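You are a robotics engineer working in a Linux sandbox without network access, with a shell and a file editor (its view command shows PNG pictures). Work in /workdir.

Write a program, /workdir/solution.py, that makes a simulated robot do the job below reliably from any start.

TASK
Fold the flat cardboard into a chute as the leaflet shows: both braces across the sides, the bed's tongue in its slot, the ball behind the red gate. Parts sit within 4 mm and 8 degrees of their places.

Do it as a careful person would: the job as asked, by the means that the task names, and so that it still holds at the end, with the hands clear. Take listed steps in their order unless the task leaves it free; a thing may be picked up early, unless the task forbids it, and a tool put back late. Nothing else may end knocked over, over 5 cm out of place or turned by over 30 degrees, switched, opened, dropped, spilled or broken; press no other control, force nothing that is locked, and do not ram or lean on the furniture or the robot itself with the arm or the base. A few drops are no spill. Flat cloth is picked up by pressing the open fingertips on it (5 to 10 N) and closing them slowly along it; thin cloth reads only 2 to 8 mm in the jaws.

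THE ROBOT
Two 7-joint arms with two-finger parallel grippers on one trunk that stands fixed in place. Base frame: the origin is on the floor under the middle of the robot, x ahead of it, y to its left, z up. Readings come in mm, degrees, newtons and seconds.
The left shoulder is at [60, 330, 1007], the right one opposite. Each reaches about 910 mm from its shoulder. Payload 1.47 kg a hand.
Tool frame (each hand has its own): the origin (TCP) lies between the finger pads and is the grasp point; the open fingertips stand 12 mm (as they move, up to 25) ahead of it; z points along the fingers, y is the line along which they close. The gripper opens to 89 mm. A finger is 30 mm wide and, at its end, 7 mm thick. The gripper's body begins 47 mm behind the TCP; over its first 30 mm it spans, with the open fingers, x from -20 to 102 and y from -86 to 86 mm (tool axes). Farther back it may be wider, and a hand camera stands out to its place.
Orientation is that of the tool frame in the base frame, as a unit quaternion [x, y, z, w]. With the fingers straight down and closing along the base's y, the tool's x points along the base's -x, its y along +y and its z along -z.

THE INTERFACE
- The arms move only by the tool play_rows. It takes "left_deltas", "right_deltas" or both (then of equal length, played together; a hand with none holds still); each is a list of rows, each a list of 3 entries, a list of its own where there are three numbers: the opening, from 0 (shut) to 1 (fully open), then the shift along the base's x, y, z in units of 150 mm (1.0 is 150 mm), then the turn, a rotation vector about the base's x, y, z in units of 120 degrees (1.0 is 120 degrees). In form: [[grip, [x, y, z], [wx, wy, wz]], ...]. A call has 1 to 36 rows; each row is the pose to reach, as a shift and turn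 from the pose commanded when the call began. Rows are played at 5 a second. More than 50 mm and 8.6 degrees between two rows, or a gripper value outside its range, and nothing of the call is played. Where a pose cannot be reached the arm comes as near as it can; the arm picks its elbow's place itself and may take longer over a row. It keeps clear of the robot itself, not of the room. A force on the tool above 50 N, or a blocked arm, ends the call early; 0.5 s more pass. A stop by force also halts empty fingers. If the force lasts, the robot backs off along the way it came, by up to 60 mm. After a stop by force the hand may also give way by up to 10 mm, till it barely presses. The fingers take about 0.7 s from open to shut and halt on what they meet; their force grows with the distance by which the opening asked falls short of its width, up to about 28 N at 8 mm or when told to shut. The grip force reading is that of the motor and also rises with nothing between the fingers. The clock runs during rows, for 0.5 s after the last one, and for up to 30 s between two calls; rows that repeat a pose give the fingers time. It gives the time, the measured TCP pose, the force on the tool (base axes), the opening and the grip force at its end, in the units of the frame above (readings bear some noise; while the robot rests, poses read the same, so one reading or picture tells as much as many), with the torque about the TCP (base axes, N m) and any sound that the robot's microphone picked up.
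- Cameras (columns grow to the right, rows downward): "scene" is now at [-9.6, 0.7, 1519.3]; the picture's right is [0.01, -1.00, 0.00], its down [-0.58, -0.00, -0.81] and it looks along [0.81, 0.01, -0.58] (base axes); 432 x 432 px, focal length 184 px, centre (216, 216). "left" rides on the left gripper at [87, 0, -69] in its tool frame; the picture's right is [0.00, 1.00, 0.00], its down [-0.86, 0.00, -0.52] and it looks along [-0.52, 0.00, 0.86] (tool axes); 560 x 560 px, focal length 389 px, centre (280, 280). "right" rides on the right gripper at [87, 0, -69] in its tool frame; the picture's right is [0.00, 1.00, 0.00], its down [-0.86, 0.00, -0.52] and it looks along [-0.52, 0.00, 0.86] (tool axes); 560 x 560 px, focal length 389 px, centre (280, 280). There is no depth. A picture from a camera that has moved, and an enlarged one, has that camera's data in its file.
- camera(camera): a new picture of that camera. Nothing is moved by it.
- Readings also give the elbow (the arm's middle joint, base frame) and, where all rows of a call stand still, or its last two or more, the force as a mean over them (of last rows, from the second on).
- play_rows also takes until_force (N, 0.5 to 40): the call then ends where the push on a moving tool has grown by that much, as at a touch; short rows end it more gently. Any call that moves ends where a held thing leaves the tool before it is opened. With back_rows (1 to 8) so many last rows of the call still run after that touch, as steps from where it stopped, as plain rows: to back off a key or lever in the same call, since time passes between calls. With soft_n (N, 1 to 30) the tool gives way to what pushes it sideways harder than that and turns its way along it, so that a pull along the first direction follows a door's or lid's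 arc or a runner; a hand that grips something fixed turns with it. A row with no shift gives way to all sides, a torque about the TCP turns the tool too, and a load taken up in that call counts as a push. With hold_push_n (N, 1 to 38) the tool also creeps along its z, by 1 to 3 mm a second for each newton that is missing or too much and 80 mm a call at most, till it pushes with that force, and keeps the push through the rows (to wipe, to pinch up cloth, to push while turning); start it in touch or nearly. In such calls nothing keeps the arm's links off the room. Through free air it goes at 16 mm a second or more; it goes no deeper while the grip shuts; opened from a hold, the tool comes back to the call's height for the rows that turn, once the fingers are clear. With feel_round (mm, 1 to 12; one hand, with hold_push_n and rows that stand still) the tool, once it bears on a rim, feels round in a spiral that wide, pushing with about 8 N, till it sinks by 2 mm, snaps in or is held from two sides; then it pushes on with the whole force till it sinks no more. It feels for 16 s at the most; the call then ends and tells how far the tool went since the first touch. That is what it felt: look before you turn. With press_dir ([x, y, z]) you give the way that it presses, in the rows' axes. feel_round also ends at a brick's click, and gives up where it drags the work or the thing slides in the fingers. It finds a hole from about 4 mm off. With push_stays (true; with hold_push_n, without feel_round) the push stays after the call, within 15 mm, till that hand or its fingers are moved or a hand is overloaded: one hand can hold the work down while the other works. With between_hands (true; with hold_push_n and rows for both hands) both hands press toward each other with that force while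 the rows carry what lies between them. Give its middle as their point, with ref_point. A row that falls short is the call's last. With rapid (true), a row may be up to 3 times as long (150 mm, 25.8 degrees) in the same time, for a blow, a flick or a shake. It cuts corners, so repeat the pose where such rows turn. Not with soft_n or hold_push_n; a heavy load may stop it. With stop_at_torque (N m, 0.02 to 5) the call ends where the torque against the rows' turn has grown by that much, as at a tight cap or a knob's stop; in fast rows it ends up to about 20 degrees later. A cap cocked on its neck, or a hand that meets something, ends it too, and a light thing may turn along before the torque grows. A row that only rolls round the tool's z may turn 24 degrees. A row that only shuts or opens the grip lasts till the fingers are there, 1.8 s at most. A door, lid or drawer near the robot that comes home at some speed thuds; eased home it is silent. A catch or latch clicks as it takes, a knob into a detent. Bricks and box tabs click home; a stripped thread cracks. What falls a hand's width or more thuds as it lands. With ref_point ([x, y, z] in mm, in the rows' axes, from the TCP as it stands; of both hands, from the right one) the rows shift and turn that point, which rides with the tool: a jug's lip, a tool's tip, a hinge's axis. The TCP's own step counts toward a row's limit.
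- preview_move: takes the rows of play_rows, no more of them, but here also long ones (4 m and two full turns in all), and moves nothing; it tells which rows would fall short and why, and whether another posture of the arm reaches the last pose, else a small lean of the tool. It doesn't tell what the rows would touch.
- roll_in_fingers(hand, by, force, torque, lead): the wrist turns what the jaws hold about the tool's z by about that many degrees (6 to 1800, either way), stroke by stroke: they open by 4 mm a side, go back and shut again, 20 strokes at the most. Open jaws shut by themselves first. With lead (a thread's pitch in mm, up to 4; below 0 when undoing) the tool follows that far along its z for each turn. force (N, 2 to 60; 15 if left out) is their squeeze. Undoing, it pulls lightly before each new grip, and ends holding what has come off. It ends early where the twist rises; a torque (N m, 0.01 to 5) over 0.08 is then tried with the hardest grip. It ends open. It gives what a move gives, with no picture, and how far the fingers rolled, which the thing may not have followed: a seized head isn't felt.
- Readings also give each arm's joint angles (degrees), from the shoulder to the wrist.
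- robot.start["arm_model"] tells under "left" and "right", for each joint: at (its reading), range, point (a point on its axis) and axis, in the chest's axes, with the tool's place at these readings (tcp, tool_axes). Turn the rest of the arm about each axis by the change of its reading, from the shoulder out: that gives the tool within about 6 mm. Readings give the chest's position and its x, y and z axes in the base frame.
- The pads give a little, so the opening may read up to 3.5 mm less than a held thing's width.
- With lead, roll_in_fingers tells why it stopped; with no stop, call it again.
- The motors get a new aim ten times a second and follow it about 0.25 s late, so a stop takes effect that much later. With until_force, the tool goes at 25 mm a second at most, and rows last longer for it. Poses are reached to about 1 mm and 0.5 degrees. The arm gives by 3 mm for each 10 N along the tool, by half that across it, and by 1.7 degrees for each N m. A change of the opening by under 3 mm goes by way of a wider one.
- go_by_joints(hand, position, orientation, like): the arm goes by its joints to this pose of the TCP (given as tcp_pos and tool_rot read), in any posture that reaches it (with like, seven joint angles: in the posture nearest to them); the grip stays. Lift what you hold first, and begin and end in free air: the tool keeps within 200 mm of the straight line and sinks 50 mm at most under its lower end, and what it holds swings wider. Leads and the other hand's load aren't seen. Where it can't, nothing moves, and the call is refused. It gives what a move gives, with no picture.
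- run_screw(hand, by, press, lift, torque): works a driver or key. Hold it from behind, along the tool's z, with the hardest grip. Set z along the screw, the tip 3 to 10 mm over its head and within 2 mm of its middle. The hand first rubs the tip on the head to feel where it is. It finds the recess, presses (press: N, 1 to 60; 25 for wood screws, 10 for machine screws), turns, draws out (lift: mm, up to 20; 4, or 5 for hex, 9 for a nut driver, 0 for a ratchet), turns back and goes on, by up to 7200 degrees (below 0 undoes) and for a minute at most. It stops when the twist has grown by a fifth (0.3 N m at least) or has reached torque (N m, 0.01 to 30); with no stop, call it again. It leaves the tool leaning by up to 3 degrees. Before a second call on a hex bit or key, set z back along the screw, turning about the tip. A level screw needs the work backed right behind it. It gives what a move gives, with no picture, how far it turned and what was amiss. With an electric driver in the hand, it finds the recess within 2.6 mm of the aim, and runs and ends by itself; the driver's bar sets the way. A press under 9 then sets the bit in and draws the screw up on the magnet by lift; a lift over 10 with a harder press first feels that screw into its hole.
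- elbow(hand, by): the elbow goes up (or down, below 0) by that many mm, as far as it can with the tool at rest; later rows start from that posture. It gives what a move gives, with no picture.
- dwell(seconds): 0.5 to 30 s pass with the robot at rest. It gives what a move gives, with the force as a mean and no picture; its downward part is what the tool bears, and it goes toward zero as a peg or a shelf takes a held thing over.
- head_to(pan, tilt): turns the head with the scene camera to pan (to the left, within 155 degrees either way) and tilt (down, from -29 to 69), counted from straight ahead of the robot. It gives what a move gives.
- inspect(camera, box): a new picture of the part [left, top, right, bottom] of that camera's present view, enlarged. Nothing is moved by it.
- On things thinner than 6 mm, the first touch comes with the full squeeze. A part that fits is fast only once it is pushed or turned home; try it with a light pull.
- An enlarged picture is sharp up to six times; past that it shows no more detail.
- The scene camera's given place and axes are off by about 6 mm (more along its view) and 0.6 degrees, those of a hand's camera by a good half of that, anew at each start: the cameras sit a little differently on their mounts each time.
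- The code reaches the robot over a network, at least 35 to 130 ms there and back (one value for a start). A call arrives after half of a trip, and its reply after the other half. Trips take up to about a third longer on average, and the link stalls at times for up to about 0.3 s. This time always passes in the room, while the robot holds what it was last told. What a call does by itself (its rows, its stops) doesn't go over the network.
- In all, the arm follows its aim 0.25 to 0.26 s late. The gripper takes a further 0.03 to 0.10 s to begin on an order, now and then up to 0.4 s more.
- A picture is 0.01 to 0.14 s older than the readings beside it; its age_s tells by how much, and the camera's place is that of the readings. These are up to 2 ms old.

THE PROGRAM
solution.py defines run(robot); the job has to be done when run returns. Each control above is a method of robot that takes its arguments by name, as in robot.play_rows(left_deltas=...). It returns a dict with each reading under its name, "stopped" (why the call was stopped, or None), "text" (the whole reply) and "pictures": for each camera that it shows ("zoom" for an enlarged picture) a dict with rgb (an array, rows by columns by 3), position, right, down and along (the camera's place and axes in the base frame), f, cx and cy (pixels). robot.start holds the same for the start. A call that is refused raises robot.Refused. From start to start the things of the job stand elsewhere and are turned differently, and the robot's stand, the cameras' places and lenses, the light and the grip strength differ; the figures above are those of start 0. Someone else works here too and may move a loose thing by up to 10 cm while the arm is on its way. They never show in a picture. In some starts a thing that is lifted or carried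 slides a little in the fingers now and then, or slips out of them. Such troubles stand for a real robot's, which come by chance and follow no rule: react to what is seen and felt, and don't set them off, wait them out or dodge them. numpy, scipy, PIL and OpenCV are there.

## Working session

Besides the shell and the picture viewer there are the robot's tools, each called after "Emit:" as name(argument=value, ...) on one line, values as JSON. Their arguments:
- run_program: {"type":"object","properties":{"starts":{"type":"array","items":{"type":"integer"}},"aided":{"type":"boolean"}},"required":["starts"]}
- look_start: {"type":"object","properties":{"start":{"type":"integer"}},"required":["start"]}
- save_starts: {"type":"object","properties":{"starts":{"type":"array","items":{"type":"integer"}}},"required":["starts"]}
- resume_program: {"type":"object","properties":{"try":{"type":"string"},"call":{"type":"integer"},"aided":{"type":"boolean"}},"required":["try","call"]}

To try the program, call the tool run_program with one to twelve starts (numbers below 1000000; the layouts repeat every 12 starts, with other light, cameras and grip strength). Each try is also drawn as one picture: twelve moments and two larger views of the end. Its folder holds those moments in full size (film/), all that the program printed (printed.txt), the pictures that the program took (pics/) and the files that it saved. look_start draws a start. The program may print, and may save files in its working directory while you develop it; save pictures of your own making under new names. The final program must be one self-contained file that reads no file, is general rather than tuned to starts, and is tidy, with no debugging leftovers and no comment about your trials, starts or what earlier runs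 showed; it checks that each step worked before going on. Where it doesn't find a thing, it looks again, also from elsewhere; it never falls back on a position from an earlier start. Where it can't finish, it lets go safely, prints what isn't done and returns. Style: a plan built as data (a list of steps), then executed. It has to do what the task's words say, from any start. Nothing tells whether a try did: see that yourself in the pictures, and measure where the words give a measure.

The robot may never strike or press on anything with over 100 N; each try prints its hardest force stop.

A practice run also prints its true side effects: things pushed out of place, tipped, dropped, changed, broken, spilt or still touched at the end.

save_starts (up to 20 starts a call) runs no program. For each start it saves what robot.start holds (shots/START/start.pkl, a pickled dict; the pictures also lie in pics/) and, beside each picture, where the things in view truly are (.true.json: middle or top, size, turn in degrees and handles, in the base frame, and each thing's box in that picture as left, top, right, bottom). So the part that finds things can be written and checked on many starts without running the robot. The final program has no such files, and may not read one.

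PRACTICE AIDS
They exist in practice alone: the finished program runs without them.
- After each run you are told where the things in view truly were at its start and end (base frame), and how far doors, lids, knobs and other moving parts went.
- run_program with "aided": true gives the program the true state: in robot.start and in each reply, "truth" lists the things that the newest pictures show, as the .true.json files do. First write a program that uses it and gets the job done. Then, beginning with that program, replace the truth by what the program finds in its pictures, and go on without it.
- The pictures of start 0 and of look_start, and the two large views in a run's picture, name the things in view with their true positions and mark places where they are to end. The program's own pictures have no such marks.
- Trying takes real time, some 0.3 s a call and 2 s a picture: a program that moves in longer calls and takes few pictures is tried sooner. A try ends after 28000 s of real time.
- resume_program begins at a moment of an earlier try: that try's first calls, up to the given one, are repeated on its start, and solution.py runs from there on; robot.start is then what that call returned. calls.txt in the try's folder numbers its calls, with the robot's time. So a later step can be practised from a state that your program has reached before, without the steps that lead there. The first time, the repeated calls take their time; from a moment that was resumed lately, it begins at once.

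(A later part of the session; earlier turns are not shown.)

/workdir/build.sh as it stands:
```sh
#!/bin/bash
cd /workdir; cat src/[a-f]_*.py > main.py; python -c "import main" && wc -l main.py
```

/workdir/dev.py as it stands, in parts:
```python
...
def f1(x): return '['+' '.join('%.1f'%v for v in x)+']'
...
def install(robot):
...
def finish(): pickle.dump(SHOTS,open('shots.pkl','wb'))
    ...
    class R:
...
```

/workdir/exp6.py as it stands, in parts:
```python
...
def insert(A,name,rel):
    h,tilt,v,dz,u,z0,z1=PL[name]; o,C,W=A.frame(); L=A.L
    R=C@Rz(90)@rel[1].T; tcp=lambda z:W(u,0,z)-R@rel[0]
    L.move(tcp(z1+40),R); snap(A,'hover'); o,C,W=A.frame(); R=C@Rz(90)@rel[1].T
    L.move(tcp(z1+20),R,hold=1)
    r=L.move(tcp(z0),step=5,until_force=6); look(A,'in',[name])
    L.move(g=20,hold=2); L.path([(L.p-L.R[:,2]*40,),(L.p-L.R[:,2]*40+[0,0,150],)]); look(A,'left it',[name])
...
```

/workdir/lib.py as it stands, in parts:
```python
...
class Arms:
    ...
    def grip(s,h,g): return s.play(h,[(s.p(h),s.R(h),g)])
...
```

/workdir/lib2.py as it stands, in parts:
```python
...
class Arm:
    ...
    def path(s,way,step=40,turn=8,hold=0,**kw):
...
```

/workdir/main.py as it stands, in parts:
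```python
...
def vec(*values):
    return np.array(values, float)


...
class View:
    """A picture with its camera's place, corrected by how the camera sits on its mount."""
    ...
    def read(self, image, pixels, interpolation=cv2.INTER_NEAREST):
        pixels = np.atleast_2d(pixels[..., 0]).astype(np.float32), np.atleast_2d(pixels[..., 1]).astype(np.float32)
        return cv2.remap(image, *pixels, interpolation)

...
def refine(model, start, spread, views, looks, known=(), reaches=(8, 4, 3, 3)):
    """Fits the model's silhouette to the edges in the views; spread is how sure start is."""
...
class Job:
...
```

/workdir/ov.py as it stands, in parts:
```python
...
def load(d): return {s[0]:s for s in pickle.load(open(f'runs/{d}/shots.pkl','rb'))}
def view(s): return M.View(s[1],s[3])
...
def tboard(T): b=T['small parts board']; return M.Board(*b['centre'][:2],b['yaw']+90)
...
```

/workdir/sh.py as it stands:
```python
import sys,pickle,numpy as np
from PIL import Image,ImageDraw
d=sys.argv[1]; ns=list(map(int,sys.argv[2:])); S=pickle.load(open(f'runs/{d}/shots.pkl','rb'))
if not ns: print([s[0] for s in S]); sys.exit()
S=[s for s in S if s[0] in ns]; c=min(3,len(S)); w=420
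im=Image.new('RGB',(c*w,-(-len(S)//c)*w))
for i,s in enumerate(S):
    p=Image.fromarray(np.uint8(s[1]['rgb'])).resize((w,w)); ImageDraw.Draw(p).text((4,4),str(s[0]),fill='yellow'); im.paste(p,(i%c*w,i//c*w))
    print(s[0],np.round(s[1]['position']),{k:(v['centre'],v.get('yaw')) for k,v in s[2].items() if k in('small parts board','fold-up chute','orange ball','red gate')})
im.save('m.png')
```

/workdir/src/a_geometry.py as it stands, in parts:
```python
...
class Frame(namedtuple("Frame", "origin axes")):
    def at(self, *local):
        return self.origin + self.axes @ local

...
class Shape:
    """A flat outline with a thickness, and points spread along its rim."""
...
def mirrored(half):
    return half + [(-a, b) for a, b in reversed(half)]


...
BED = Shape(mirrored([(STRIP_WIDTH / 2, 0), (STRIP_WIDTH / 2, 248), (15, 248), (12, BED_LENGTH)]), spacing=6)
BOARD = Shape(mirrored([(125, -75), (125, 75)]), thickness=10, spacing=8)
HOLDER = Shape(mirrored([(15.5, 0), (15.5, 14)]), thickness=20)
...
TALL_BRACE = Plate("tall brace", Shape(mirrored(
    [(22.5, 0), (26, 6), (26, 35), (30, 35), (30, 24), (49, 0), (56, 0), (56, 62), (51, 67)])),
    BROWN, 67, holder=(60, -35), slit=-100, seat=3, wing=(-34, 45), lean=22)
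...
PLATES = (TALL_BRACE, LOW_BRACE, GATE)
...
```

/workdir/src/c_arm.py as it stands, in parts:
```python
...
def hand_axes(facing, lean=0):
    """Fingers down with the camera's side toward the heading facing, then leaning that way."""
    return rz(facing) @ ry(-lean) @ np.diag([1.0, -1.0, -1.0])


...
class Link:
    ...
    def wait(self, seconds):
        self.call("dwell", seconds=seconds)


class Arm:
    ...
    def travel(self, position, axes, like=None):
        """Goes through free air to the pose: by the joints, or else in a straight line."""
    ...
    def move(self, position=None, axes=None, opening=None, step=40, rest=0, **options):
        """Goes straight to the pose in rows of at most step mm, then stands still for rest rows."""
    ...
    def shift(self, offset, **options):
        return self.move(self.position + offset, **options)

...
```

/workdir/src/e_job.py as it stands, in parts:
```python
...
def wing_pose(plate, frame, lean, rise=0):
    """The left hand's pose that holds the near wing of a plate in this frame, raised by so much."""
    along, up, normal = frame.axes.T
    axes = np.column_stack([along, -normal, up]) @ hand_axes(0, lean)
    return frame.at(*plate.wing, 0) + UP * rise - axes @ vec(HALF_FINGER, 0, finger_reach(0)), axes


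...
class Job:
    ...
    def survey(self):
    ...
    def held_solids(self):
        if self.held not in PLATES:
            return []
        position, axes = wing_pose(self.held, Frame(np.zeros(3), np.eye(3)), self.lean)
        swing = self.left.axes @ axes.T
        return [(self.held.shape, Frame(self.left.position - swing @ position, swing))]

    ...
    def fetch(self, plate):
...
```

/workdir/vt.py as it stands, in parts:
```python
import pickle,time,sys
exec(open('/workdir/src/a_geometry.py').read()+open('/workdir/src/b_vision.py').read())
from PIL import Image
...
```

View /workdir/m.png

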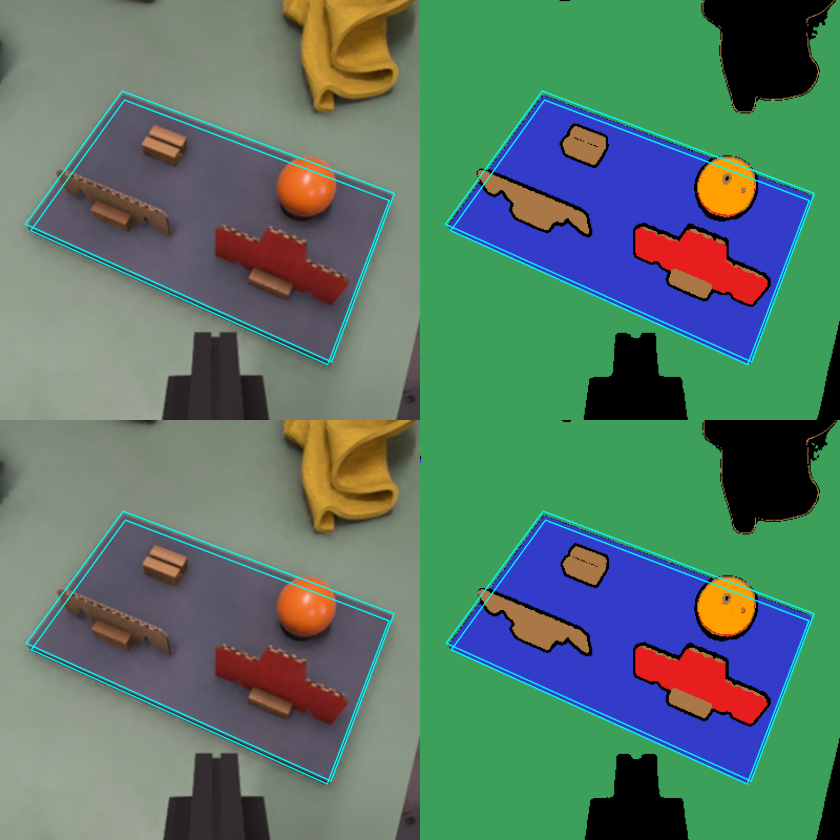

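```bash
cd /workdir; cat > t1.py <<'E'
from ov import *
import re
for d in ('054_start8','054_start0','054_start11','054_start18','054_start19','054_start9'):
    S=load(d)
    ns=[int(m.group(1)) for m in re.finditer(r'#(\d+) (find_board|search_table) \[[^ ]+ [^ ]+ [^ ]+\] ',open(f'runs/{d}/log.txt').read())]
    ns=[n for n in dict.fromkeys(ns) if n in S and n>12][:3]
    T=S[ns[0]][2]; b=tboard(T)
    if d.endswith('t8'): print(T['small parts board'])
    vs=[M.View(S[n][1],S[ns[-1]][3]) for n in ns]
    def model(x):
        sh=M.Shape(M.mirrored([(125,-75),(125,75)]),thickness=x[5],spacing=8)
        sh.points=sh.points*(x[3]/125,x[4]/75); sh.faces=sh.faces*(x[3]/125,x[4]/75,1)
        return [(sh,M.Frame(M.vec(x[0],x[1],740+x[5]/2),M.rz(x[2])))]
    # thickness enters by the frame and the face offset
    for th in (10,8,6,4):
        sh=M.Shape(M.mirrored([(125,-75),(125,75)]),thickness=th,spacing=8)
        m=lambda x:[(sh,M.Frame(M.vec(x[0],x[1],740+th/2),M.rz(x[2])))]
        sh.thickness=th
        f=M.refine(m,b,(15,15,6),vs,M.LOOKS[M.BLUE]); print(d,ns,th,f.values-b,round(f.support,2),f.count)
E
python t1.py
```

```text
{'name': 'small parts board', 'centre': [554.0, -81.0, 751.0], 'size': [150.0, 250.0, 22.0], 'yaw': -94.0, 'tilt': 0, 'foot_top_z': [740.0, 762.0]}
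054_start8 [18, 21, 148] 10 [-0.6 -2.6  1. ] 0.66 193
054_start8 [18, 21, 148] 8 [-1.1 -2.5  0.9] 1.0 248
054_start8 [18, 21, 148] 6 [-1.2 -2.7  1. ] 1.0 250
054_start8 [18, 21, 148] 4 [-1.5 -2.7  1. ] 0.66 198
054_start0 [18, 21, 133] 10 [-1.1 -0.3 -0.2] 0.58 160
054_start0 [18, 21, 133] 8 [-1.3 -0.2 -0.2] 0.77 227
054_start0 [18, 21, 133] 6 [-1.4 -0.6 -0.1] 0.37 173
054_start0 [18, 21, 133] 4 [-1.8 -0.5 -0.1] 0.54 152
054_start11 [18, 21, 133] 10 [ 1.2 -0.8 -0. ] 0.55 162
054_start11 [18, 21, 133] 8 [ 1.  -0.5 -0.1] 0.73 220
054_start11 [18, 21, 133] 6 [ 0.8 -1.   0. ] 0.44 189
054_start11 [18, 21, 133] 4 [ 0.5 -1.   0.1] 0.56 173
054_start18 [18, 21, 133] 10 [-0.   0.   0.5] 0.66 165
054_start18 [18, 21, 133] 8 [-0.3  0.1  0.5] 0.99 247
054_start18 [18, 21, 133] 6 [-0.3 -0.1  0.6] 1.0 249
054_start18 [18, 21, 133] 4 [-0.7 -0.   0.6] 0.66 196
054_start19 [18, 21, 133] 10 [ 1.5 -1.8 -0.5] 0.41 152
054_start19 [18, 21, 133] 8 [ 1.3 -1.7 -0.6] 0.65 211
054_start19 [18, 21, 133] 6 [ 1.1 -1.8 -0.5] 0.5 179
054_start19 [18, 21, 133] 4 [ 0.9 -1.9 -0.4] 0.72 192
054_start9 [18, 21, 133] 10 [-0.  -3.6 -0.1] 0.68 185
054_start9 [18, 21, 133] 8 [-0.2 -3.6 -0.1] 0.68 215
054_start9 [18, 21, 133] 6 [-0.2 -3.8 -0.1] 0.42 171
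054_start9 [18, 21, 133] 4 [-0.6 -4.  -0. ] 0.31 156
```

```bash
cd /workdir; cat > t1.py <<'E'
from ov import *
import re,copy
from scipy.optimize import least_squares
for d in ('054_start8','054_start0','054_start11','054_start18','054_start19','054_start9'):
    S=load(d)
    ns=[18,21,148 if d.endswith('t8') else 133]
    T=S[ns[0]][2]; b=tboard(T)
    if d.endswith('t8'):
        for k in ('tall brace','low brace','red gate','orange ball'): print(S[148][2][k])
    vs=[M.View(S[n][1],S[ns[-1]][3]) for n in ns]
    sh=M.Shape(M.mirrored([(125,-75),(125,75)]),thickness=8,spacing=8)
    m=lambda x:[(sh,M.Frame(M.vec(x[0],x[1],x[6]),M.rz(x[2])*(x[3]/125,x[4]/75,x[5]/8)))]
    f=M.refine(m,(*b,125,75,8,744),(15,15,6,3,3,3,3),vs,M.LOOKS[M.BLUE]); print(d,ns,f.values[:3]-b,f.values[3:],round(f.support,2),f.count)
    m=lambda x:[(sh,M.Frame(M.vec(x[0],x[1],744),M.rz(x[2])))]
    print([ (round(f.support,2),f.count) for f in [M.refine(m,b,(15,15,6),[v],M.LOOKS[M.BLUE]) for v in vs]])
E
python t1.py
```

```text
{'name': 'tall brace', 'centre': [612.0, -120.0, 785.0], 'size': [112.0, 3.0, 67.0], 'yaw': -4.0, 'tilt': 0, 'foot_top_z': [752.0, 819.0]}
{'name': 'low brace', 'centre': [621.0, -50.0, 767.0], 'size': [92.0, 3.0, 30.0], 'yaw': -4.0, 'tilt': 0, 'foot_top_z': [752.0, 782.0]}
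{'name': 'red gate', 'centre': [491.0, -42.0, 784.0], 'size': [92.0, 3.0, 65.0], 'yaw': -4.0, 'tilt': 0, 'foot_top_z': [752.0, 817.0]}
{'name': 'orange ball', 'centre': [492.0, -113.0, 771.0], 'size': [43.0, 43.0, 43.0], 'yaw': -94.0, 'tilt': 0, 'foot_top_z': [750.0, 793.0]}
054_start8 [18, 21, 148] [-1.4 -1.5  1. ] [124.3  74.4   6.4 745.8] 1.0 248
[(np.float64(1.0), 98), (np.float64(1.0), 75), (np.float64(1.0), 75)]
054_start0 [18, 21, 133] [-1.8  1.5 -0.1] [124.1  74.4   4.1 747.8] 1.0 250
[(np.float64(1.0), 98), (np.float64(1.0), 76), (np.float64(1.0), 76)]
054_start11 [18, 21, 133] [0.8 1.5 0. ] [124.1  74.3   3.4 748.1] 1.0 248
[(np.float64(1.0), 97), (np.float64(0.96), 72), (np.float64(0.97), 73)]
054_start18 [18, 21, 133] [-0.5  1.5  0.6] [124.1  74.4   5.9 746.7] 1.0 250
[(np.float64(1.0), 98), (np.float64(1.0), 75), (np.float64(1.0), 75)]
054_start19 [18, 21, 133] [ 0.6  1.4 -0.5] [123.6  74.    2.6 749.7] 1.0 247
[(np.float64(1.0), 96), (np.float64(0.85), 64), (np.float64(0.91), 69)]
054_start9 [18, 21, 133] [-0.7 -1.8 -0.1] [124.7  74.6   2.5 747.6] 1.0 250
[(np.float64(1.0), 98), (np.float64(0.83), 63), (np.float64(0.84), 64)]
```

```bash
cd /workdir; cat > t1.py <<'E'
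from ov import *
import re,copy
for d in ('054_start8','054_start0','054_start11','054_start18','054_start19','054_start9'):
    S=load(d)
    ns=[int(m.group(1)) for m in re.finditer(r'#(\d+) (find_board) \[[^ ]+ [^ ]+ [^ ]+\] ',open(f'runs/{d}/log.txt').read())]
    ns=[18]+[n for n in dict.fromkeys(ns) if n in S][:5]
    sh=M.Shape(M.mirrored([(124.2,-74.3),(124.2,74.3)]),thickness=6,spacing=8)
    m=lambda x:[(sh,M.Frame(M.vec(x[0],x[1],747),M.rz(x[2])))]
    print(d,[ (n,(f.values-b).round(1).tolist(),round(float(f.support),2)) for n in ns for b in [tboard(S[n][2])] for f in [M.refine(m,b,(15,15,6),[view(S[n])],M.LOOKS[M.BLUE])]])
E
python t1.py; grep -n -A14 "fit the tall brace" runs/054_start0/log.txt | head -30 | cut -c1-200; sed -n 138,147p runs/054_start0/calls.txt | cut -c1-220
```

```text
054_start8 [(18, [-1.4, -1.5, 1.0], 1.0), (21, [-1.3, -1.0, 1.0], 1.0), (148, [-1.4, -0.9, 1.0], 1.0), (199, [-1.4, -0.6, 0.1], 1.0), (205, [-1.4, -0.7, 0.1], 1.0), (220, [-1.3, -0.6, 0.1], 1.0)]
054_start0 [(18, [-2.1, 1.5, -0.1], 1.0), (21, [-1.6, 1.1, -0.2], 1.0), (133, [-1.7, 1.3, -0.2], 1.0), (160, [-1.7, 0.4, -0.1], 1.0), (166, [-2.0, 0.4, -0.1], 1.0), (198, [-1.6, 1.5, -0.1], 1.0)]
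054_start11 [(18, [0.2, 1.7, 0.1], 1.0), (21, [0.8, 1.1, -0.0], 1.0), (133, [0.8, 0.7, -0.0], 1.0), (261, [0.5, 0.7, 0.3], 1.0), (267, [0.5, 1.0, 0.3], 1.0), (282, [0.4, 1.0, 0.3], 1.0)]
054_start18 [(18, [-0.7, 1.6, 0.6], 1.0), (21, [-0.4, 1.7, 0.6], 1.0), (133, [-0.4, 1.7, 0.6], 1.0), (178, [-0.2, 1.4, 0.6], 1.0), (184, [-0.2, 1.7, 0.7], 1.0), (199, [-0.5, 1.6, 0.6], 1.0)]
054_start19 [(18, [0.4, 1.2, -0.5], 1.0), (21, [1.0, -0.1, -0.6], 1.0), (133, [0.9, -0.0, -0.6], 1.0), (178, [1.1, 0.1, -0.5], 1.0), (254, [0.7, -0.2, -0.4], 1.0), (288, [0.7, 0.1, -0.4], 1.0)]
054_start9 [(18, [-0.7, -1.8, -0.1], 1.0), (21, [-0.9, -2.1, -0.1], 1.0), (133, [-1.0, -2.1, -0.1], 1.0), (160, [-0.7, -2.0, -0.0], 1.0), (191, [-0.8, -1.8, -0.1], 1.0), (222, [-0.6, -1.9, -0.1], 1.0)]
28:== #129 t=264 fit the tall brace
29-  #133 find_board [650.1 -31.6 -2.2]  s0.67 n50
30-  #133 fit_plate [708.7 -67.7 784.8 0.4 0.2 0.0 0.0] tall brace err [-0.3 0.3 -0.2] s1.00 n94
31-  #137 fit_plate [708.1 -66.7 785.5 0.7 0.0 0.0 0.0] tall brace err [-0.9 1.3 0.5] s0.90 n180
32-  #143 board_rise [649.8 -29.9 -2.1 -1.9]  s0.99 n72
33-  STOP #145 stopped in row 11 (left hand): the held thing left the tool; the commanded pose is now the measured one
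34-  ! #145 heard: thud
35-  #145 play failed left miss [78.1 -235.9 -34.9] F [0.2, 1.2, 1.4] joints [24.1, 6.0, -4.6, 124.8, -12.6, 28.9, 28.1]
36:fit the tall brace: stopped in row 11 (left hand): the held thing left the tool; the commanded pose is now the measured one
37-  #152 observe_card [559.6 293.8 -91.1 66.2 70.8 24.8 -0.4] err [-1.4 0.8 -0.1 1.3 0.0 -0.3 0.9] s1.00 n505
38-  #156 touch left False left [0.2 -0.2 -0.3] w0.0
39-  #160 find_board [650.0 -31.5 -2.1]  s0.53 n50 BAD
40-  #163 search_table [649.1 -29.5 -2.0]  s1.00 n97
41-  #166 find_board [649.6 -31.5 -2.2]  s0.60 n56
42-  #166 fit_plate [724.4 -63.7 771.7 -3.7 10.6 -7.1 0.0] tall brace err [54.4 -161.7 30.7] s0.12 n11 BAD
43-  #166 fit_ball [588.4 -66.4 767.4] err [-0.6 -3.4 -3.6] s0.97 n29
44-  #175 fit_plate [669.4 98.3 742.8 1.3 0.4 -0.1 0.0] tall brace err [-0.6 0.3 1.8] s1.00 n236
45-  #178 touch left True left [-0.3 0.3 4.3] w81.1
46-  STOP #182 stopped (left hand): the held thing left the tool; the commanded pose is now the measured one
47:fit the tall brace: stopped (left hand): the held thing left the tool; the commanded pose is now the measured one
48-  #190 observe_card [559.6 293.8 -91.1 66.2 70.8 25.2 -1.8] err [-1.4 0.8 -0.1 1.3 0.0 0.1 -0.5] s1.00 n524
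49-  #194 touch left False left [-0.5 -0.0 0.2] w0.1
50-  #198 find_board [650.1 -31.4 -2.2]  s0.54 n51 BAD
51-  #201 search_table [649.3 -29.8 -2.1]  s1.00 n98
52-  #204 find_board [649.8 -31.5 -2.2]  s0.56 n53
53-  #204 fit_plate [729.0 -59.5 774.2 -11.7 3.8 -11.2 0.0] tall brace err [59.0 -157.5 33.2] s0.09 n8 BAD
54-  #204 fit_ball [588.4 -66.4 767.4] err [-0.6 -3.4 -3.6] s0.97 n29
55-  #213 fit_plate [668.8 98.7 742.4 1.0 0.4 0.0 0.0] tall brace err [-1.2 0.7 1.4] s1.00 n236
56-  #216 touch left True left [-0.0 0.6 4.5] w81.2
57-  #222 touch left True left [0.2 0.8 9.7] w66.9
138 281.4 s play_rows
139 283.2 s play_rows
140 284.5 s play_rows
141 285.2 s play_rows
142 286.3 s dwell
143 286.3 s camera
144 288.1 s play_rows
145 290.8 s play_rows
146 292.0 s play_rows
147 293.6 s go_by_joints
```

```bash
cd /workdir; for d in $(ls -d runs/0[45]*_start* | sort -V); do n=$(grep -c "STOP.*held thing left" $d/log.txt 2>/dev/null); [ "$n" != "0" ] && [ -n "$n" ] && echo "$d $(grep "STOP.*held thing left" $d/log.txt | cut -c8-45 | tr '\n' ';')"; done; ls runs/054_start0; cat runs/054_start0/printed.txt | head; grep -B3 -A12 "fit the tall brace" runs/053_start0/log.txt | head -30 | cut -c1-160
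```

```text
runs/046_start14 stopped in row 3 (left hand): the held;
runs/046_start20 stopped in row 3 (left hand): the held;
runs/053_start6 #174 stopped in row 2 (left hand): the;
runs/053_start8 #142 stopped in row 18 (right hand): t;
runs/053_start9 #147 stopped in row 8 (left hand): the;
runs/053_start11 #192 stopped in row 2 (left hand): the;
runs/054_start0 #145 stopped in row 11 (left hand): th;#182 stopped (left hand): the held thi;
runs/054_start9 #145 stopped in row 8 (left hand): the;#272 stopped in row 5 (right hand): th;
runs/054_start11 #455 stopped in row 1 (left hand): the;
calls.txt
film
film.png
log.txt
pics
printed.txt
shots.pkl
solution.py
crease the back wall's fold: the left hand can't reach [730. 550. 930.]
  #49 observe_card [681.5 203.2 -98.1 -1.2 2.2 -8.2 11.5] err [-2.5 1.2 -0.1 -1.2 2.2 -8.2 11.5] s0.81 n604
crease the back wall's fold: the left hand can't reach [731. 550. 930.]
Not done: crease the back wall's fold; crease the sides' folds; fold up the near side; fold up the far side; fit the tall brace; fit the low brace; fold the bed
```

```bash
cd /workdir; python sh.py 054_start9; python sh.py 054_start9 137 143 160 166 169 191 | cut -c1-150; sed -n '/#145 play/,$p' runs/054_start9/log.txt | grep -v observe_card | cut -c1-170 | head -32
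```

```text
[6, 9, 12, 15, 18, 21, 24, 33, 36, 44, 59, 62, 66, 77, 80, 87, 102, 105, 111, 126, 129, 133, 137, 143, 149, 152, 160, 163, 166, 169, 180, 183, 191, 194, 197, 200, 211, 214, 222, 225, 228, 231, 244, 247, 255, 258, 261, 264, 277, 280, 288, 291, 294, 297]
137 [ 655. -232.  980.] {'fold-up chute': ([558.0, 127.0, 741.0], -91.0), 'red gate': ([571.0, -171.0, 784.0], 9.0), 'orange ball': ([587.0, -239.0, 7
143 [ 653. -230.  946.] {'fold-up chute': ([558.0, 127.0, 741.0], -91.0), 'red gate': ([571.0, -172.0, 784.0], 9.0), 'orange ball': ([587.0, -240.0, 7
160 [ 543.  -55. 1026.] {'fold-up chute': ([558.0, 127.0, 741.0], -91.0), 'red gate': ([571.0, -172.0, 784.0], 9.0), 'orange ball': ([587.0, -240.0, 7
166 [ 656.  -62. 1009.] {'fold-up chute': ([558.0, 127.0, 741.0], -91.0), 'red gate': ([571.0, -172.0, 784.0], 9.0), 'orange ball': ([587.0, -240.0, 7
169 [ 688. -179. 1036.] {'fold-up chute': ([558.0, 127.0, 741.0], -91.0), 'red gate': ([571.0, -172.0, 784.0], 9.0), 'orange ball': ([587.0, -240.0, 7
191 [ 544.  -56. 1026.] {'fold-up chute': ([558.0, 127.0, 741.0], -91.0), 'red gate': ([571.0, -172.0, 784.0], 9.0), 'orange ball': ([587.0, -240.0, 7
  #145 play failed left miss [101.8 -312.1 -42.4] F [1.1, 0.4, 0.1] joints [55.4, 30.3, -13.7, 99.1, -57.9, 32.7, 96.3]
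fit the tall brace: stopped in row 8 (left hand): the held thing left the tool; the commanded pose is now the measured one
  #156 touch left False left [-0.3 -0.1 -0.2] w0.0
  #160 find_board [641.2 -199.8 8.9]  s0.67 n60
  #160 fit_plate [716.7 -216.5 773.2 -4.2 -0.8 -1.1 0.0] tall brace err [26.7 -46.5 2.2] s0.10 n10 BAD
  #160 fit_ball [587.9 -246.6 765.7] err [0.9 -6.6 -5.3] s0.93 n28
  #169 fit_plate [689.9 -172.1 771.3 -51.5 -4.1 8.3 8.0] tall brace err [-0.1 -2.1 0.3] s1.00 n192
  #172 touch left False left [-0.6 0.9 -0.0] w67.1
fit the tall brace: the left hand's pinch missed
  #187 touch left False left [-0.4 0.5 -0.8] w0.0
  #191 find_board [641.3 -199.6 8.9]  s0.57 n51
  #191 fit_plate [698.7 -207.8 762.5 -2.2 -1.9 -7.9 0.0] tall brace err [7.7 -29.8 -5.5] s0.01 n1 BAD
  #191 fit_ball [587.7 -246.0 766.0] err [0.7 -6.0 -5.0] s0.93 n28
  #200 fit_plate [691.1 -179.4 768.7 33.1 1.8 5.8 0.0] tall brace err [0.1 -1.4 0.7] s0.95 n174
  #203 touch left False left [-1.6 0.6 -0.4] w70.3
fit the tall brace: the left hand's pinch missed
  #218 touch left False left [0.2 -0.2 0.5] w0.1
  #222 find_board [641.4 -199.8 8.9]  s0.57 n51
  #222 fit_plate [690.6 -207.5 770.0 -2.6 -1.2 -16.1 0.0] tall brace err [-1.4 -27.5 2.0] s0.09 n7 BAD
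  #222 fit_ball [588.0 -247.0 765.1] err [1.0 -7.0 -5.9] s0.90 n27
  #231 fit_plate [691.9 -182.0 768.2 31.3 1.9 6.6 0.0] tall brace err [-0.1 -2.0 0.2] s0.98 n160
  #236 touch right True left [-0.0 0.2 4.5] w71.2
fit the tall brace: the right hand's pinch missed
  #251 touch left False left [-0.5 -0.2 0.1] w0.1
  #255 find_board [641.9 -201.0 8.4]  s0.62 n55
  #255 fit_plate [690.9 -211.6 764.3 -3.3 -1.7 -7.5 0.0] tall brace err [-5.1 -30.6 -3.7] s0.06 n5 BAD
  #255 fit_ball [587.9 -247.1 766.0] err [0.9 -6.1 -5.0] s0.90 n27
  #264 fit_plate [695.4 -182.6 768.0 31.7 2.2 7.9 0.0] tall brace err [-0.6 -1.6 -0.0] s0.93 n166
  #269 touch right True left [-0.1 -0.3 5.0] w71.8
  STOP #272 stopped in row 5 (right hand): the held thing left the tool; the commanded pose is now the measured one
  #272 play failed right miss [0.3 0.5 -59.6] F [0.1, 0.1, 1.4] joints [13.2, 39.7, 0.2, 88.9, -0.2, 51.2, 5.1]
fit the tall brace: stopped in row 5 (right hand): the held thing left the tool; the commanded pose is now the measured one
```

View /workdir/m.png

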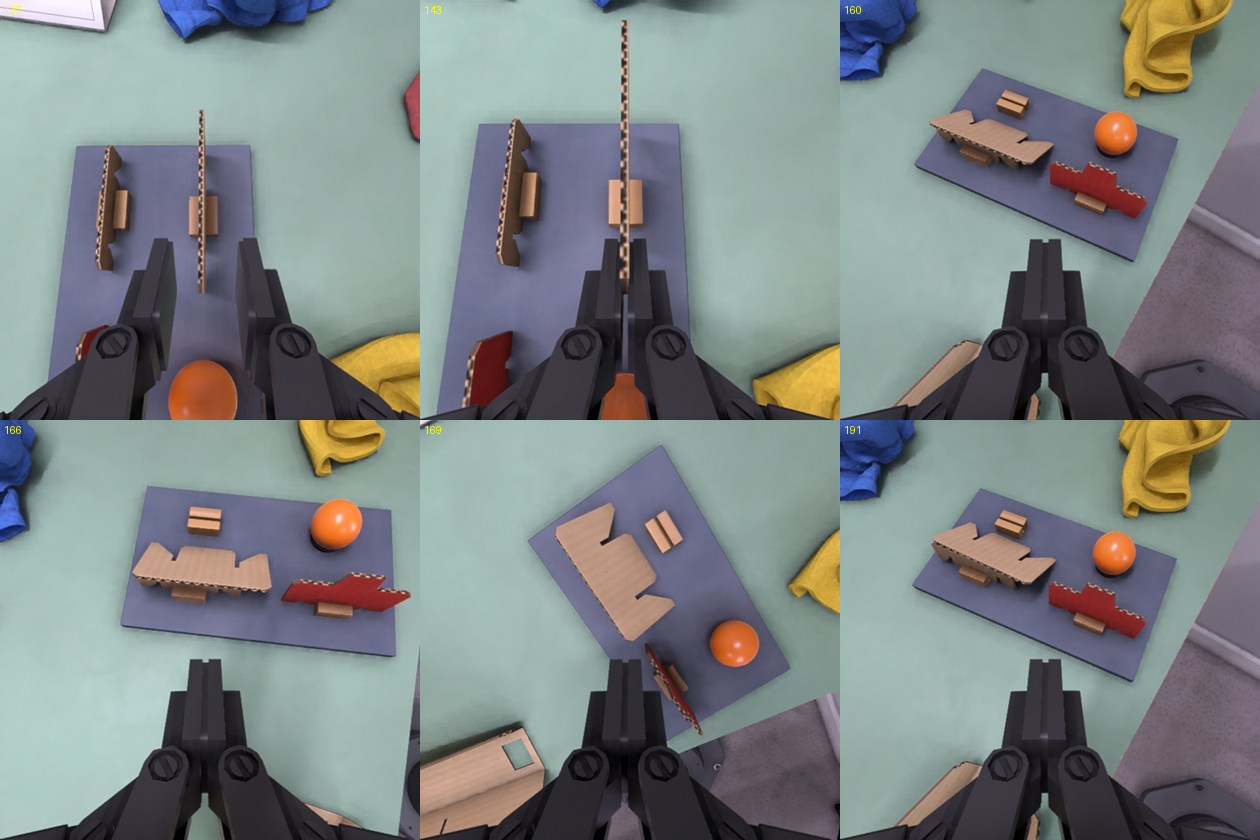

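```bash
cd /workdir; python - <<'E'
import re
p='src/a_geometry.py'; s=open(p).read()
s=s.replace("BOARD = Shape(mirrored([(125, -75), (125, 75)]), thickness=10, spacing=8)","BOARD = Shape(mirrored([(124.2, -74.3), (124.2, 74.3)]), thickness=6, spacing=8)    # within its bevelled rim")
open(p,'w').write(s)
E
./build.sh
cat > x2.py <<'E'
from dev import *
def run(robot):
    install(robot)
    deep=M.TALL_BRACE._replace(wing=(-34,22))
    M.PLATES=(deep,)+M.PLATES[1:]
    job=M.Job(robot); L=job.left
    try:
        job.survey()
        P=deep
        job.fetch(P)
        def rel(tag):
            r=job.link.robot.camera(camera='left')
            for t in r.get('truth',[]): T[t['name']]=t
            t=T['tall brace']; f=job.held_solids()[0][1]
            print('REL',tag,f1(np.array(t['centre'])-f.at(0,33.5,0)),t.get('tilt'),t['foot_top_z'],L.width)
        rel('lifted')
        seat=job.work_place.seat(P)
        try:
            L.move(*M.wing_pose(P,seat,job.lean,154),step=25); rel('carried')
            job.link.wait(15); rel('waited')
            L.shift(M.UP*-60,step=5); rel('lowered')
        except M.Setback as e: print('LOST',e); 
    finally: finish()
E
cat > solution.py <<'E'
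import sys; sys.path.insert(0,'/workdir')
from x2 import run
E
```

```text
1444 main.py
```

Emit:
run_program(starts=[0,3,9,15], aided=true)

```text
start 0: the program ran to its end; ended at 74 s after 42 calls; force stops 0; side effects: fr tall is still touched; picture: runs/055_start0/film.png
truly, at the start (base frame, mm): fold-up chute middle [684.0, 202.0, 741.0], turned -98.0 degrees; tall brace middle [709.0, -68.0, 785.0], turned -2.0 degrees; low brace middle [717.0, 2.0, 767.0], turned -2.0 degrees; red gate middle [587.0, 7.0, 784.0], turned -2.0 degrees; orange ball middle [589.0, -63.0, 771.0], turned -92.0 degrees; fold-up chute near side middle [618.0, 235.0, 741.0], turned to 0.0 degrees (shut 90.0, open 0.0); small parts board middle [651.0, -31.0, 751.0], turned -92.0 degrees; yellow towel middle [625.0, -311.0, 768.0]; fold-up chute back wall middle [707.0, 373.0, 741.0], turned to -0.0 degrees (shut 90.0, open 0.0); fold-up chute far side middle [757.0, 217.0, 741.0], turned to 0.0 degrees (shut 90.0, open 0.0)
truly, at the end (base frame, mm): fold-up chute middle [684.0, 202.0, 741.0], turned -98.0 degrees; tall brace middle [551.0, 390.0, 869.0], turned 0.0 degrees; orange ball middle [589.0, -63.0, 771.0], turned -92.0 degrees; fold-up chute near side middle [618.0, 235.0, 741.0], turned to 0.0 degrees (shut 90.0, open 0.0); fold-up chute back wall middle [707.0, 373.0, 741.0], turned to -0.0 degrees (shut 90.0, open 0.0); fold-up chute long bed middle [730.0, 542.0, 741.0], turned to 0.0 degrees (shut 109.0, open 0.0); fold-up chute far side middle [757.0, 217.0, 741.0], turned to 0.0 degrees (shut 90.0, open 0.0); yellow towel middle [625.0, -311.0, 768.0]
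truly, parts that move: fold-up chute near side turns from 90 (shut) to 0 (open) degrees: 0 at the start, 0 to 0 on the way, 0 at the end; fold-up chute back wall turns from 90 (shut) to 0 (open) degrees: -0 at the start, -0 to -0 on the way, -0 at the end; fold-up chute far side turns from 90 (shut) to 0 (open) degrees: 0 at the start, 0 to 0 on the way, 0 at the end; fold-up chute long bed turns from 109 (shut) to 0 (open) degrees: 0 at the start, 0 to 0 on the way, 0 at the end

start 3: the program ran to its end; ended at 75 s after 42 calls; force stops 0; side effects: fr tall is still touched; picture: runs/055_start3/film.png
truly, at the start (base frame, mm): fold-up chute middle [591.0, 131.0, 741.0], turned -109.0 degrees; tall brace middle [729.0, -140.0, 785.0], turned -1.0 degrees; low brace middle [735.0, -70.0, 767.0], turned -1.0 degrees; red gate middle [605.0, -69.0, 784.0], turned -1.0 degrees; orange ball middle [609.0, -139.0, 771.0], turned -95.0 degrees; fold-up chute near side middle [533.0, 176.0, 741.0], turned to 0.0 degrees (shut 90.0, open 0.0); yellow towel middle [575.0, -361.0, 768.0]; small parts board middle [670.0, -104.0, 751.0], turned -91.0 degrees; fold-up chute back wall middle [646.0, 294.0, 741.0], turned to -0.0 degrees (shut 90.0, open 0.0); fold-up chute far side middle [665.0, 132.0, 741.0], turned to 0.0 degrees (shut 90.0, open 0.0)
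truly, at the end (base frame, mm): fold-up chute middle [591.0, 131.0, 741.0], turned -109.0 degrees; tall brace middle [550.0, 314.0, 869.0], turned 0.0 degrees; orange ball middle [609.0, -138.0, 771.0], turned -95.0 degrees; fold-up chute near side middle [533.0, 176.0, 741.0], turned to 0.0 degrees (shut 90.0, open 0.0); fold-up chute back wall middle [646.0, 294.0, 741.0], turned to -0.0 degrees (shut 90.0, open 0.0); fold-up chute far side middle [665.0, 132.0, 741.0], turned to 0.0 degrees (shut 90.0, open 0.0); fold-up chute long bed middle [701.0, 456.0, 741.0], turned to 0.0 degrees (shut 109.0, open 0.0); yellow towel middle [575.0, -361.0, 768.0]; chute leaflet middle [939.0, 328.0, 873.0], turned -98.0 degrees
truly, parts that move: fold-up chute near side turns from 90 (shut) to 0 (open) degrees: 0 at the start, 0 to 0 on the way, 0 at the end; fold-up chute back wall turns from 90 (shut) to 0 (open) degrees: -0 at the start, -0 to -0 on the way, -0 at the end; fold-up chute far side turns from 90 (shut) to 0 (open) degrees: 0 at the start, 0 to 0 on the way, 0 at the end; fold-up chute long bed turns from 109 (shut) to 0 (open) degrees: 0 at the start, 0 to 0 on the way, 0 at the end

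start 9: the program ran to its end; ended at 83 s after 42 calls; force stops 0; side effects: fr tall is still touched; picture: runs/055_start9/film.png
truly, at the start (base frame, mm): fold-up chute middle [649.0, 67.0, 741.0], turned -92.0 degrees; tall brace middle [705.0, -220.0, 785.0], turned 9.0 degrees; low brace middle [699.0, -150.0, 767.0], turned 9.0 degrees; red gate middle [571.0, -171.0, 784.0], turned 9.0 degrees; orange ball middle [587.0, -239.0, 771.0], turned -81.0 degrees; fold-up chute near side middle [580.0, 95.0, 741.0], turned to 0.0 degrees (shut 90.0, open 0.0); yellow towel middle [625.0, -461.0, 768.0]; small parts board middle [641.0, -195.0, 751.0], turned -81.0 degrees; fold-up chute back wall middle [655.0, 240.0, 741.0], turned to -0.0 degrees (shut 90.0, open 0.0); fold-up chute far side middle [720.0, 89.0, 741.0], turned to 0.0 degrees (shut 90.0, open 0.0)
truly, at the end (base frame, mm): fold-up chute middle [649.0, 67.0, 741.0], turned -92.0 degrees; tall brace middle [551.0, 222.0, 870.0], turned 0.0 degrees; low brace middle [700.0, -152.0, 767.0], turned 9.0 degrees; red gate middle [571.0, -171.0, 784.0], turned 9.0 degrees; orange ball middle [587.0, -240.0, 771.0], turned -81.0 degrees; fold-up chute near side middle [580.0, 95.0, 741.0], turned to 0.0 degrees (shut 90.0, open 0.0); fold-up chute back wall middle [655.0, 240.0, 741.0], turned to -0.0 degrees (shut 90.0, open 0.0); fold-up chute long bed middle [662.0, 410.0, 741.0], turned to 0.0 degrees (shut 109.0, open 0.0); fold-up chute far side middle [720.0, 89.0, 741.0], turned to 0.0 degrees (shut 90.0, open 0.0)
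truly, parts that move: fold-up chute near side turns from 90 (shut) to 0 (open) degrees: 0 at the start, 0 to 0 on the way, 0 at the end; fold-up chute back wall turns from 90 (shut) to 0 (open) degrees: -0 at the start, -0 to -0 on the way, -0 at the end; fold-up chute far side turns from 90 (shut) to 0 (open) degrees: 0 at the start, 0 to 0 on the way, 0 at the end; fold-up chute long bed turns from 109 (shut) to 0 (open) degrees: 0 at the start, 0 to 0 on the way, 0 at the end

start 15: the program ran to its end; ended at 76 s after 42 calls; force stops 0; side effects: fr tall is still touched; picture: runs/055_start15/film.png
truly, at the start (base frame, mm): fold-up chute middle [591.0, 131.0, 741.0], turned -109.0 degrees; tall brace middle [729.0, -140.0, 785.0], turned -1.0 degrees; low brace middle [735.0, -70.0, 767.0], turned -1.0 degrees; red gate middle [605.0, -69.0, 784.0], turned -1.0 degrees; orange ball middle [609.0, -139.0, 771.0], turned -95.0 degrees; fold-up chute near side middle [533.0, 176.0, 741.0], turned to 0.0 degrees (shut 90.0, open 0.0); yellow towel middle [575.0, -361.0, 768.0]; small parts board middle [670.0, -104.0, 751.0], turned -91.0 degrees; fold-up chute far side middle [665.0, 132.0, 741.0], turned to 0.0 degrees (shut 90.0, open 0.0)
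truly, at the end (base frame, mm): fold-up chute middle [591.0, 131.0, 741.0], turned -109.0 degrees; tall brace middle [550.0, 316.0, 869.0], turned 0.0 degrees; red gate middle [605.0, -68.0, 784.0], turned -1.0 degrees; orange ball middle [609.0, -138.0, 771.0], turned -95.0 degrees; fold-up chute near side middle [533.0, 176.0, 741.0], turned to 0.0 degrees (shut 90.0, open 0.0); fold-up chute back wall middle [646.0, 294.0, 741.0], turned to -0.0 degrees (shut 90.0, open 0.0); fold-up chute long bed middle [701.0, 456.0, 741.0], turned to 0.0 degrees (shut 109.0, open 0.0); fold-up chute far side middle [665.0, 132.0, 741.0], turned to 0.0 degrees (shut 90.0, open 0.0); yellow towel middle [575.0, -361.0, 768.0]; chute leaflet middle [939.0, 328.0, 873.0], turned -98.0 degrees
truly, parts that move: fold-up chute near side turns from 90 (shut) to 0 (open) degrees: 0 at the start, 0 to 0 on the way, 0 at the end; fold-up chute far side turns from 90 (shut) to 0 (open) degrees: 0 at the start, 0 to 0 on the way, 0 at the end; fold-up chute back wall turns from 90 (shut) to 0 (open) degrees: -0 at the start, -0 to -0 on the way, -0 at the end; fold-up chute long bed turns from 109 (shut) to 0 (open) degrees: 0 at the start, 0 to 0 on the way, 0 at the end
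```

```bash
cd /workdir; grep -h -E "REL|LOST|STOP" runs/055_start*/log.txt | cut -c1-120
```

```text
REL lifted [-1.0 -1.0 -2.1] 1 [831.0, 897.0] 2.8
REL carried [0.0 -0.5 -1.5] 0 [896.0, 963.0] 2.8
REL waited [0.0 -0.5 -1.5] 0 [895.0, 962.0] 2.8
REL lowered [1.0 -0.5 -1.5] 0 [836.0, 903.0] 2.8
REL lifted [-0.5 -1.0 -1.1] 1 [831.0, 898.0] 2.8
REL carried [0.0 -0.0 -1.5] 0 [895.0, 962.0] 2.8
REL waited [0.0 -0.0 -1.5] 0 [895.0, 962.0] 2.8
REL lowered [0.0 -0.0 -1.5] 0 [836.0, 903.0] 2.8
REL lifted [1.6 -0.0 -1.4] 0 [832.0, 899.0] 2.7
REL carried [2.0 0.7 -1.5] 0 [895.0, 962.0] 2.7
REL waited [2.0 0.7 -1.5] 0 [895.0, 962.0] 2.7
REL lowered [0.0 -1.3 -1.5] 0 [836.0, 903.0] 2.7
REL lifted [0.4 0.3 -1.5] 0 [831.0, 899.0] 2.7
REL carried [1.0 0.3 -0.5] 0 [896.0, 963.0] 2.7
REL waited [1.0 0.3 -0.5] 0 [896.0, 964.0] 2.7
REL lowered [1.0 -0.7 -0.5] 0 [836.0, 903.0] 2.7
```

```bash
cd /workdir; sed -i 's/wing=(-34,22)/wing=(-34,45)/' x2.py
```

```text
(no output)
```

Emit:
run_program(starts=[0,9], aided=true)

```text
start 0: the program ran to its end; ended at 74 s after 42 calls; force stops 0; side effects: fr tall is still touched; picture: runs/056_start0/film.png
truly, at the start (base frame, mm): fold-up chute middle [684.0, 202.0, 741.0], turned -98.0 degrees; tall brace middle [709.0, -68.0, 785.0], turned -2.0 degrees; low brace middle [717.0, 2.0, 767.0], turned -2.0 degrees; red gate middle [587.0, 7.0, 784.0], turned -2.0 degrees; orange ball middle [589.0, -63.0, 771.0], turned -92.0 degrees; fold-up chute near side middle [618.0, 235.0, 741.0], turned to 0.0 degrees (shut 90.0, open 0.0); small parts board middle [651.0, -31.0, 751.0], turned -92.0 degrees; yellow towel middle [625.0, -311.0, 768.0]; fold-up chute back wall middle [707.0, 373.0, 741.0],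 turned to -0.0 degrees (shut 90.0, open 0.0); fold-up chute far side middle [757.0, 217.0, 741.0], turned to 0.0 degrees (shut 90.0, open 0.0)
truly, at the end (base frame, mm): fold-up chute middle [684.0, 202.0, 741.0], turned -98.0 degrees; tall brace middle [550.0, 390.0, 864.0], turned 0.0 degrees; orange ball middle [589.0, -63.0, 771.0], turned -92.0 degrees; fold-up chute near side middle [618.0, 235.0, 741.0], turned to 0.0 degrees (shut 90.0, open 0.0); fold-up chute back wall middle [707.0, 373.0, 741.0], turned to -0.0 degrees (shut 90.0, open 0.0); fold-up chute long bed middle [730.0, 542.0, 741.0], turned to 0.0 degrees (shut 109.0, open 0.0); fold-up chute far side middle [757.0, 217.0, 741.0], turned to 0.0 degrees (shut 90.0, open 0.0); yellow towel middle [625.0, -311.0, 768.0]
truly, parts that move: fold-up chute near side turns from 90 (shut) to 0 (open) degrees: 0 at the start, 0 to 0 on the way, 0 at the end; fold-up chute back wall turns from 90 (shut) to 0 (open) degrees: -0 at the start, -0 to -0 on the way, -0 at the end; fold-up chute far side turns from 90 (shut) to 0 (open) degrees: 0 at the start, 0 to 0 on the way, 0 at the end; fold-up chute long bed turns from 109 (shut) to 0 (open) degrees: 0 at the start, 0 to 0 on the way, 0 at the end

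start 9: the program ran to its end; ended at 81 s after 42 calls; force stops 0; side effects: fr tall is still touched; picture: runs/056_start9/film.png
truly, at the start (base frame, mm): fold-up chute middle [649.0, 67.0, 741.0], turned -92.0 degrees; tall brace middle [705.0, -220.0, 785.0], turned 9.0 degrees; low brace middle [699.0, -150.0, 767.0], turned 9.0 degrees; red gate middle [571.0, -171.0, 784.0], turned 9.0 degrees; orange ball middle [587.0, -239.0, 771.0], turned -81.0 degrees; fold-up chute near side middle [580.0, 95.0, 741.0], turned to 0.0 degrees (shut 90.0, open 0.0); yellow towel middle [625.0, -461.0, 768.0]; small parts board middle [641.0, -195.0, 751.0], turned -81.0 degrees; fold-up chute back wall middle [655.0, 240.0, 741.0], turned to -0.0 degrees (shut 90.0, open 0.0); fold-up chute far side middle [720.0, 89.0, 741.0], turned to 0.0 degrees (shut 90.0, open 0.0)
truly, at the end (base frame, mm): fold-up chute middle [649.0, 67.0, 741.0], turned -92.0 degrees; tall brace middle [551.0, 222.0, 871.0], turned 0.0 degrees; low brace middle [700.0, -152.0, 767.0], turned 9.0 degrees; red gate middle [571.0, -172.0, 784.0], turned 9.0 degrees; orange ball middle [587.0, -241.0, 771.0], turned -81.0 degrees; fold-up chute near side middle [580.0, 95.0, 741.0], turned to 0.0 degrees (shut 90.0, open 0.0); fold-up chute back wall middle [655.0, 240.0, 741.0], turned to -0.0 degrees (shut 90.0, open 0.0); fold-up chute long bed middle [662.0, 410.0, 741.0], turned to 0.0 degrees (shut 109.0, open 0.0); fold-up chute far side middle [720.0, 89.0, 741.0], turned to 0.0 degrees (shut 90.0, open 0.0)
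truly, parts that move: fold-up chute near side turns from 90 (shut) to 0 (open) degrees: 0 at the start, 0 to 0 on the way, 0 at the end; fold-up chute back wall turns from 90 (shut) to 0 (open) degrees: -0 at the start, -0 to -0 on the way, -0 at the end; fold-up chute far side turns from 90 (shut) to 0 (open) degrees: 0 at the start, 0 to 0 on the way, 0 at the end; fold-up chute long bed turns from 109 (shut) to 0 (open) degrees: 0 at the start, 0 to 0 on the way, 0 at the end
```

```bash
cd /workdir; grep -h -E "REL|LOST|STOP" runs/056_start*/log.txt | cut -c1-120
```

```text
REL lifted [-0.4 -2.0 -0.3] 1 [832.0, 899.0] 2.8
REL carried [-1.0 -0.6 -6.5] 6 [886.0, 963.0] 2.8
REL waited [-1.0 -0.6 -6.5] 6 [886.0, 963.0] 2.8
REL lowered [0.0 -0.6 -6.5] 6 [826.0, 903.0] 2.8
REL lifted [-0.3 0.7 -0.5] 1 [832.0, 899.0] 2.8
REL carried [1.0 0.2 0.5] 0 [897.0, 964.0] 2.8
REL waited [1.0 0.2 0.5] 0 [897.0, 964.0] 2.8
REL lowered [1.0 -0.8 0.5] 0 [838.0, 905.0] 2.8
```

```bash
cd /workdir; cat > x3.py <<'E'
from dev import *
def run(robot):
    install(robot)
    job=M.Job(robot); L=job.left; R=job.right; out=[]
    L.travel(M.vec(500,200,1000),M.hand_axes(0))
    # right camera looks level along +y at the left hand
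    axes=M.hand_axes(90,90+31)
    pos=M.vec(500,200,1040)-axes@(M.CAMERA_PLACE+300*(M.CAMERA_AHEAD-0.1*M.CAMERA_DOWN))
    try: R.travel(pos,axes)
    except M.Setback as e:
        print(e); axes=M.hand_axes(70,90+21); pos=M.vec(500,200,1040)-axes@(M.CAMERA_PLACE+300*(M.CAMERA_AHEAD-0.1*M.CAMERA_DOWN)); R.travel(pos,axes)
    for facing,op in ((0,0),(90,0),(90,20),(90,70)):
        L.move(axes=M.hand_axes(facing)); L.grip(op); job.link.wait(1)
        out.append((robot.camera(camera='right')['pictures']['right'],L.measured,L.axes,op))
    pickle.dump(out,open('grip.pkl','wb'))
E
cat > solution.py <<'E'
import sys; sys.path.insert(0,'/workdir')
from x3 import run
E
grep -n -i -E "wing|middle|centr" lib.py lib2.py exp*.py | head -20 | cut -c1-170
```

```text
lib.py:67:        print('   truth',c['centre'],c['yaw'],c['tilt'],[(k[14:],T[k]['now']) for k in sorted(T) if 'now' in T[k]])
lib.py:70:        o=np.array(c['centre'],float); o[2]=740
lib2.py:23:        print('%-9s'%t,'L',a.at,a.F,a.width,'elb',int(s.last['left_elbow'][2]),'|',k['centre'],k['yaw'],k['tilt'],[T[n]['now'] for n in ('fold-up chute '+x for
lib2.py:25:        T=s.T; c=T['fold-up chute']; o=np.array(c['centre'],float)
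exp2.py:5:    T=A.T; c=T['fold-up chute']; o=np.array(c['centre'],float)
exp2.py:12:    c=A.T['fold-up chute']['centre']
exp2.py:30:    o,C,y=frame(A); b=(arr(*A.T['tall brace']['centre'])+A.T['red gate']['centre'])/2
exp3.py:11:    b=A.T[name]; B=Rz(b['yaw']); top=arr(*b['centre'][:2],b['foot_top_z'][1])
exp3.py:25:        r=A.move('left',tcp(z),step=6,until_force=6); look(A,'in %d'%z); print('     ',A.T.get(name,{}).get('centre'),A.T.get(name,{}).get('tilt'))
exp3.py:33:    c=A.T['fold-up chute']['centre']
exp4.py:5:    c=A.T['fold-up chute']['centre']
exp4.py:22:    b=A.T[name]; B=Rz(b['yaw']); top=arr(*b['centre'][:2],b['foot_top_z'][1]); L=A.L
exp5.py:5:    c=A.T['fold-up chute']['centre']; A.L.move(arr(c[0]-60,c[1]+200,1020)); settle(A,A.L); A.look('survey')
exp5.py:14:    L=A.L; o,C,W=A.frame(); b=(arr(*A.T['tall brace']['centre'])+A.T['red gate']['centre'])/2
exp5.py:88:    L=A.L; o,C,W=A.frame(); b=(arr(*A.T['tall brace']['centre'])+A.T['red gate']['centre'])/2
exp6.py:12:    print('%-9s'%t,'L',a.at,a.F,a.width,'|',k['centre'],k['yaw'],k['tilt'],[T[n]['now'] for n in ('fold-up chute '+x for x in('near side','far side','back wall
exp6.py:53:def centre(A,u=0,z=0): return A.frame()[2](u,0,z)
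exp6.py:55:    L=A.L; b=(arr(*A.T['tall brace']['centre'])+A.T['red gate']['centre'])/2
exp6.py:57:    view(A,'creased',centre(A,-130),400,180,25)
exp6.py:64:    L=A.L; view(A,'held',centre(A,-50),330,180,10); o,C,W=A.frame()
```

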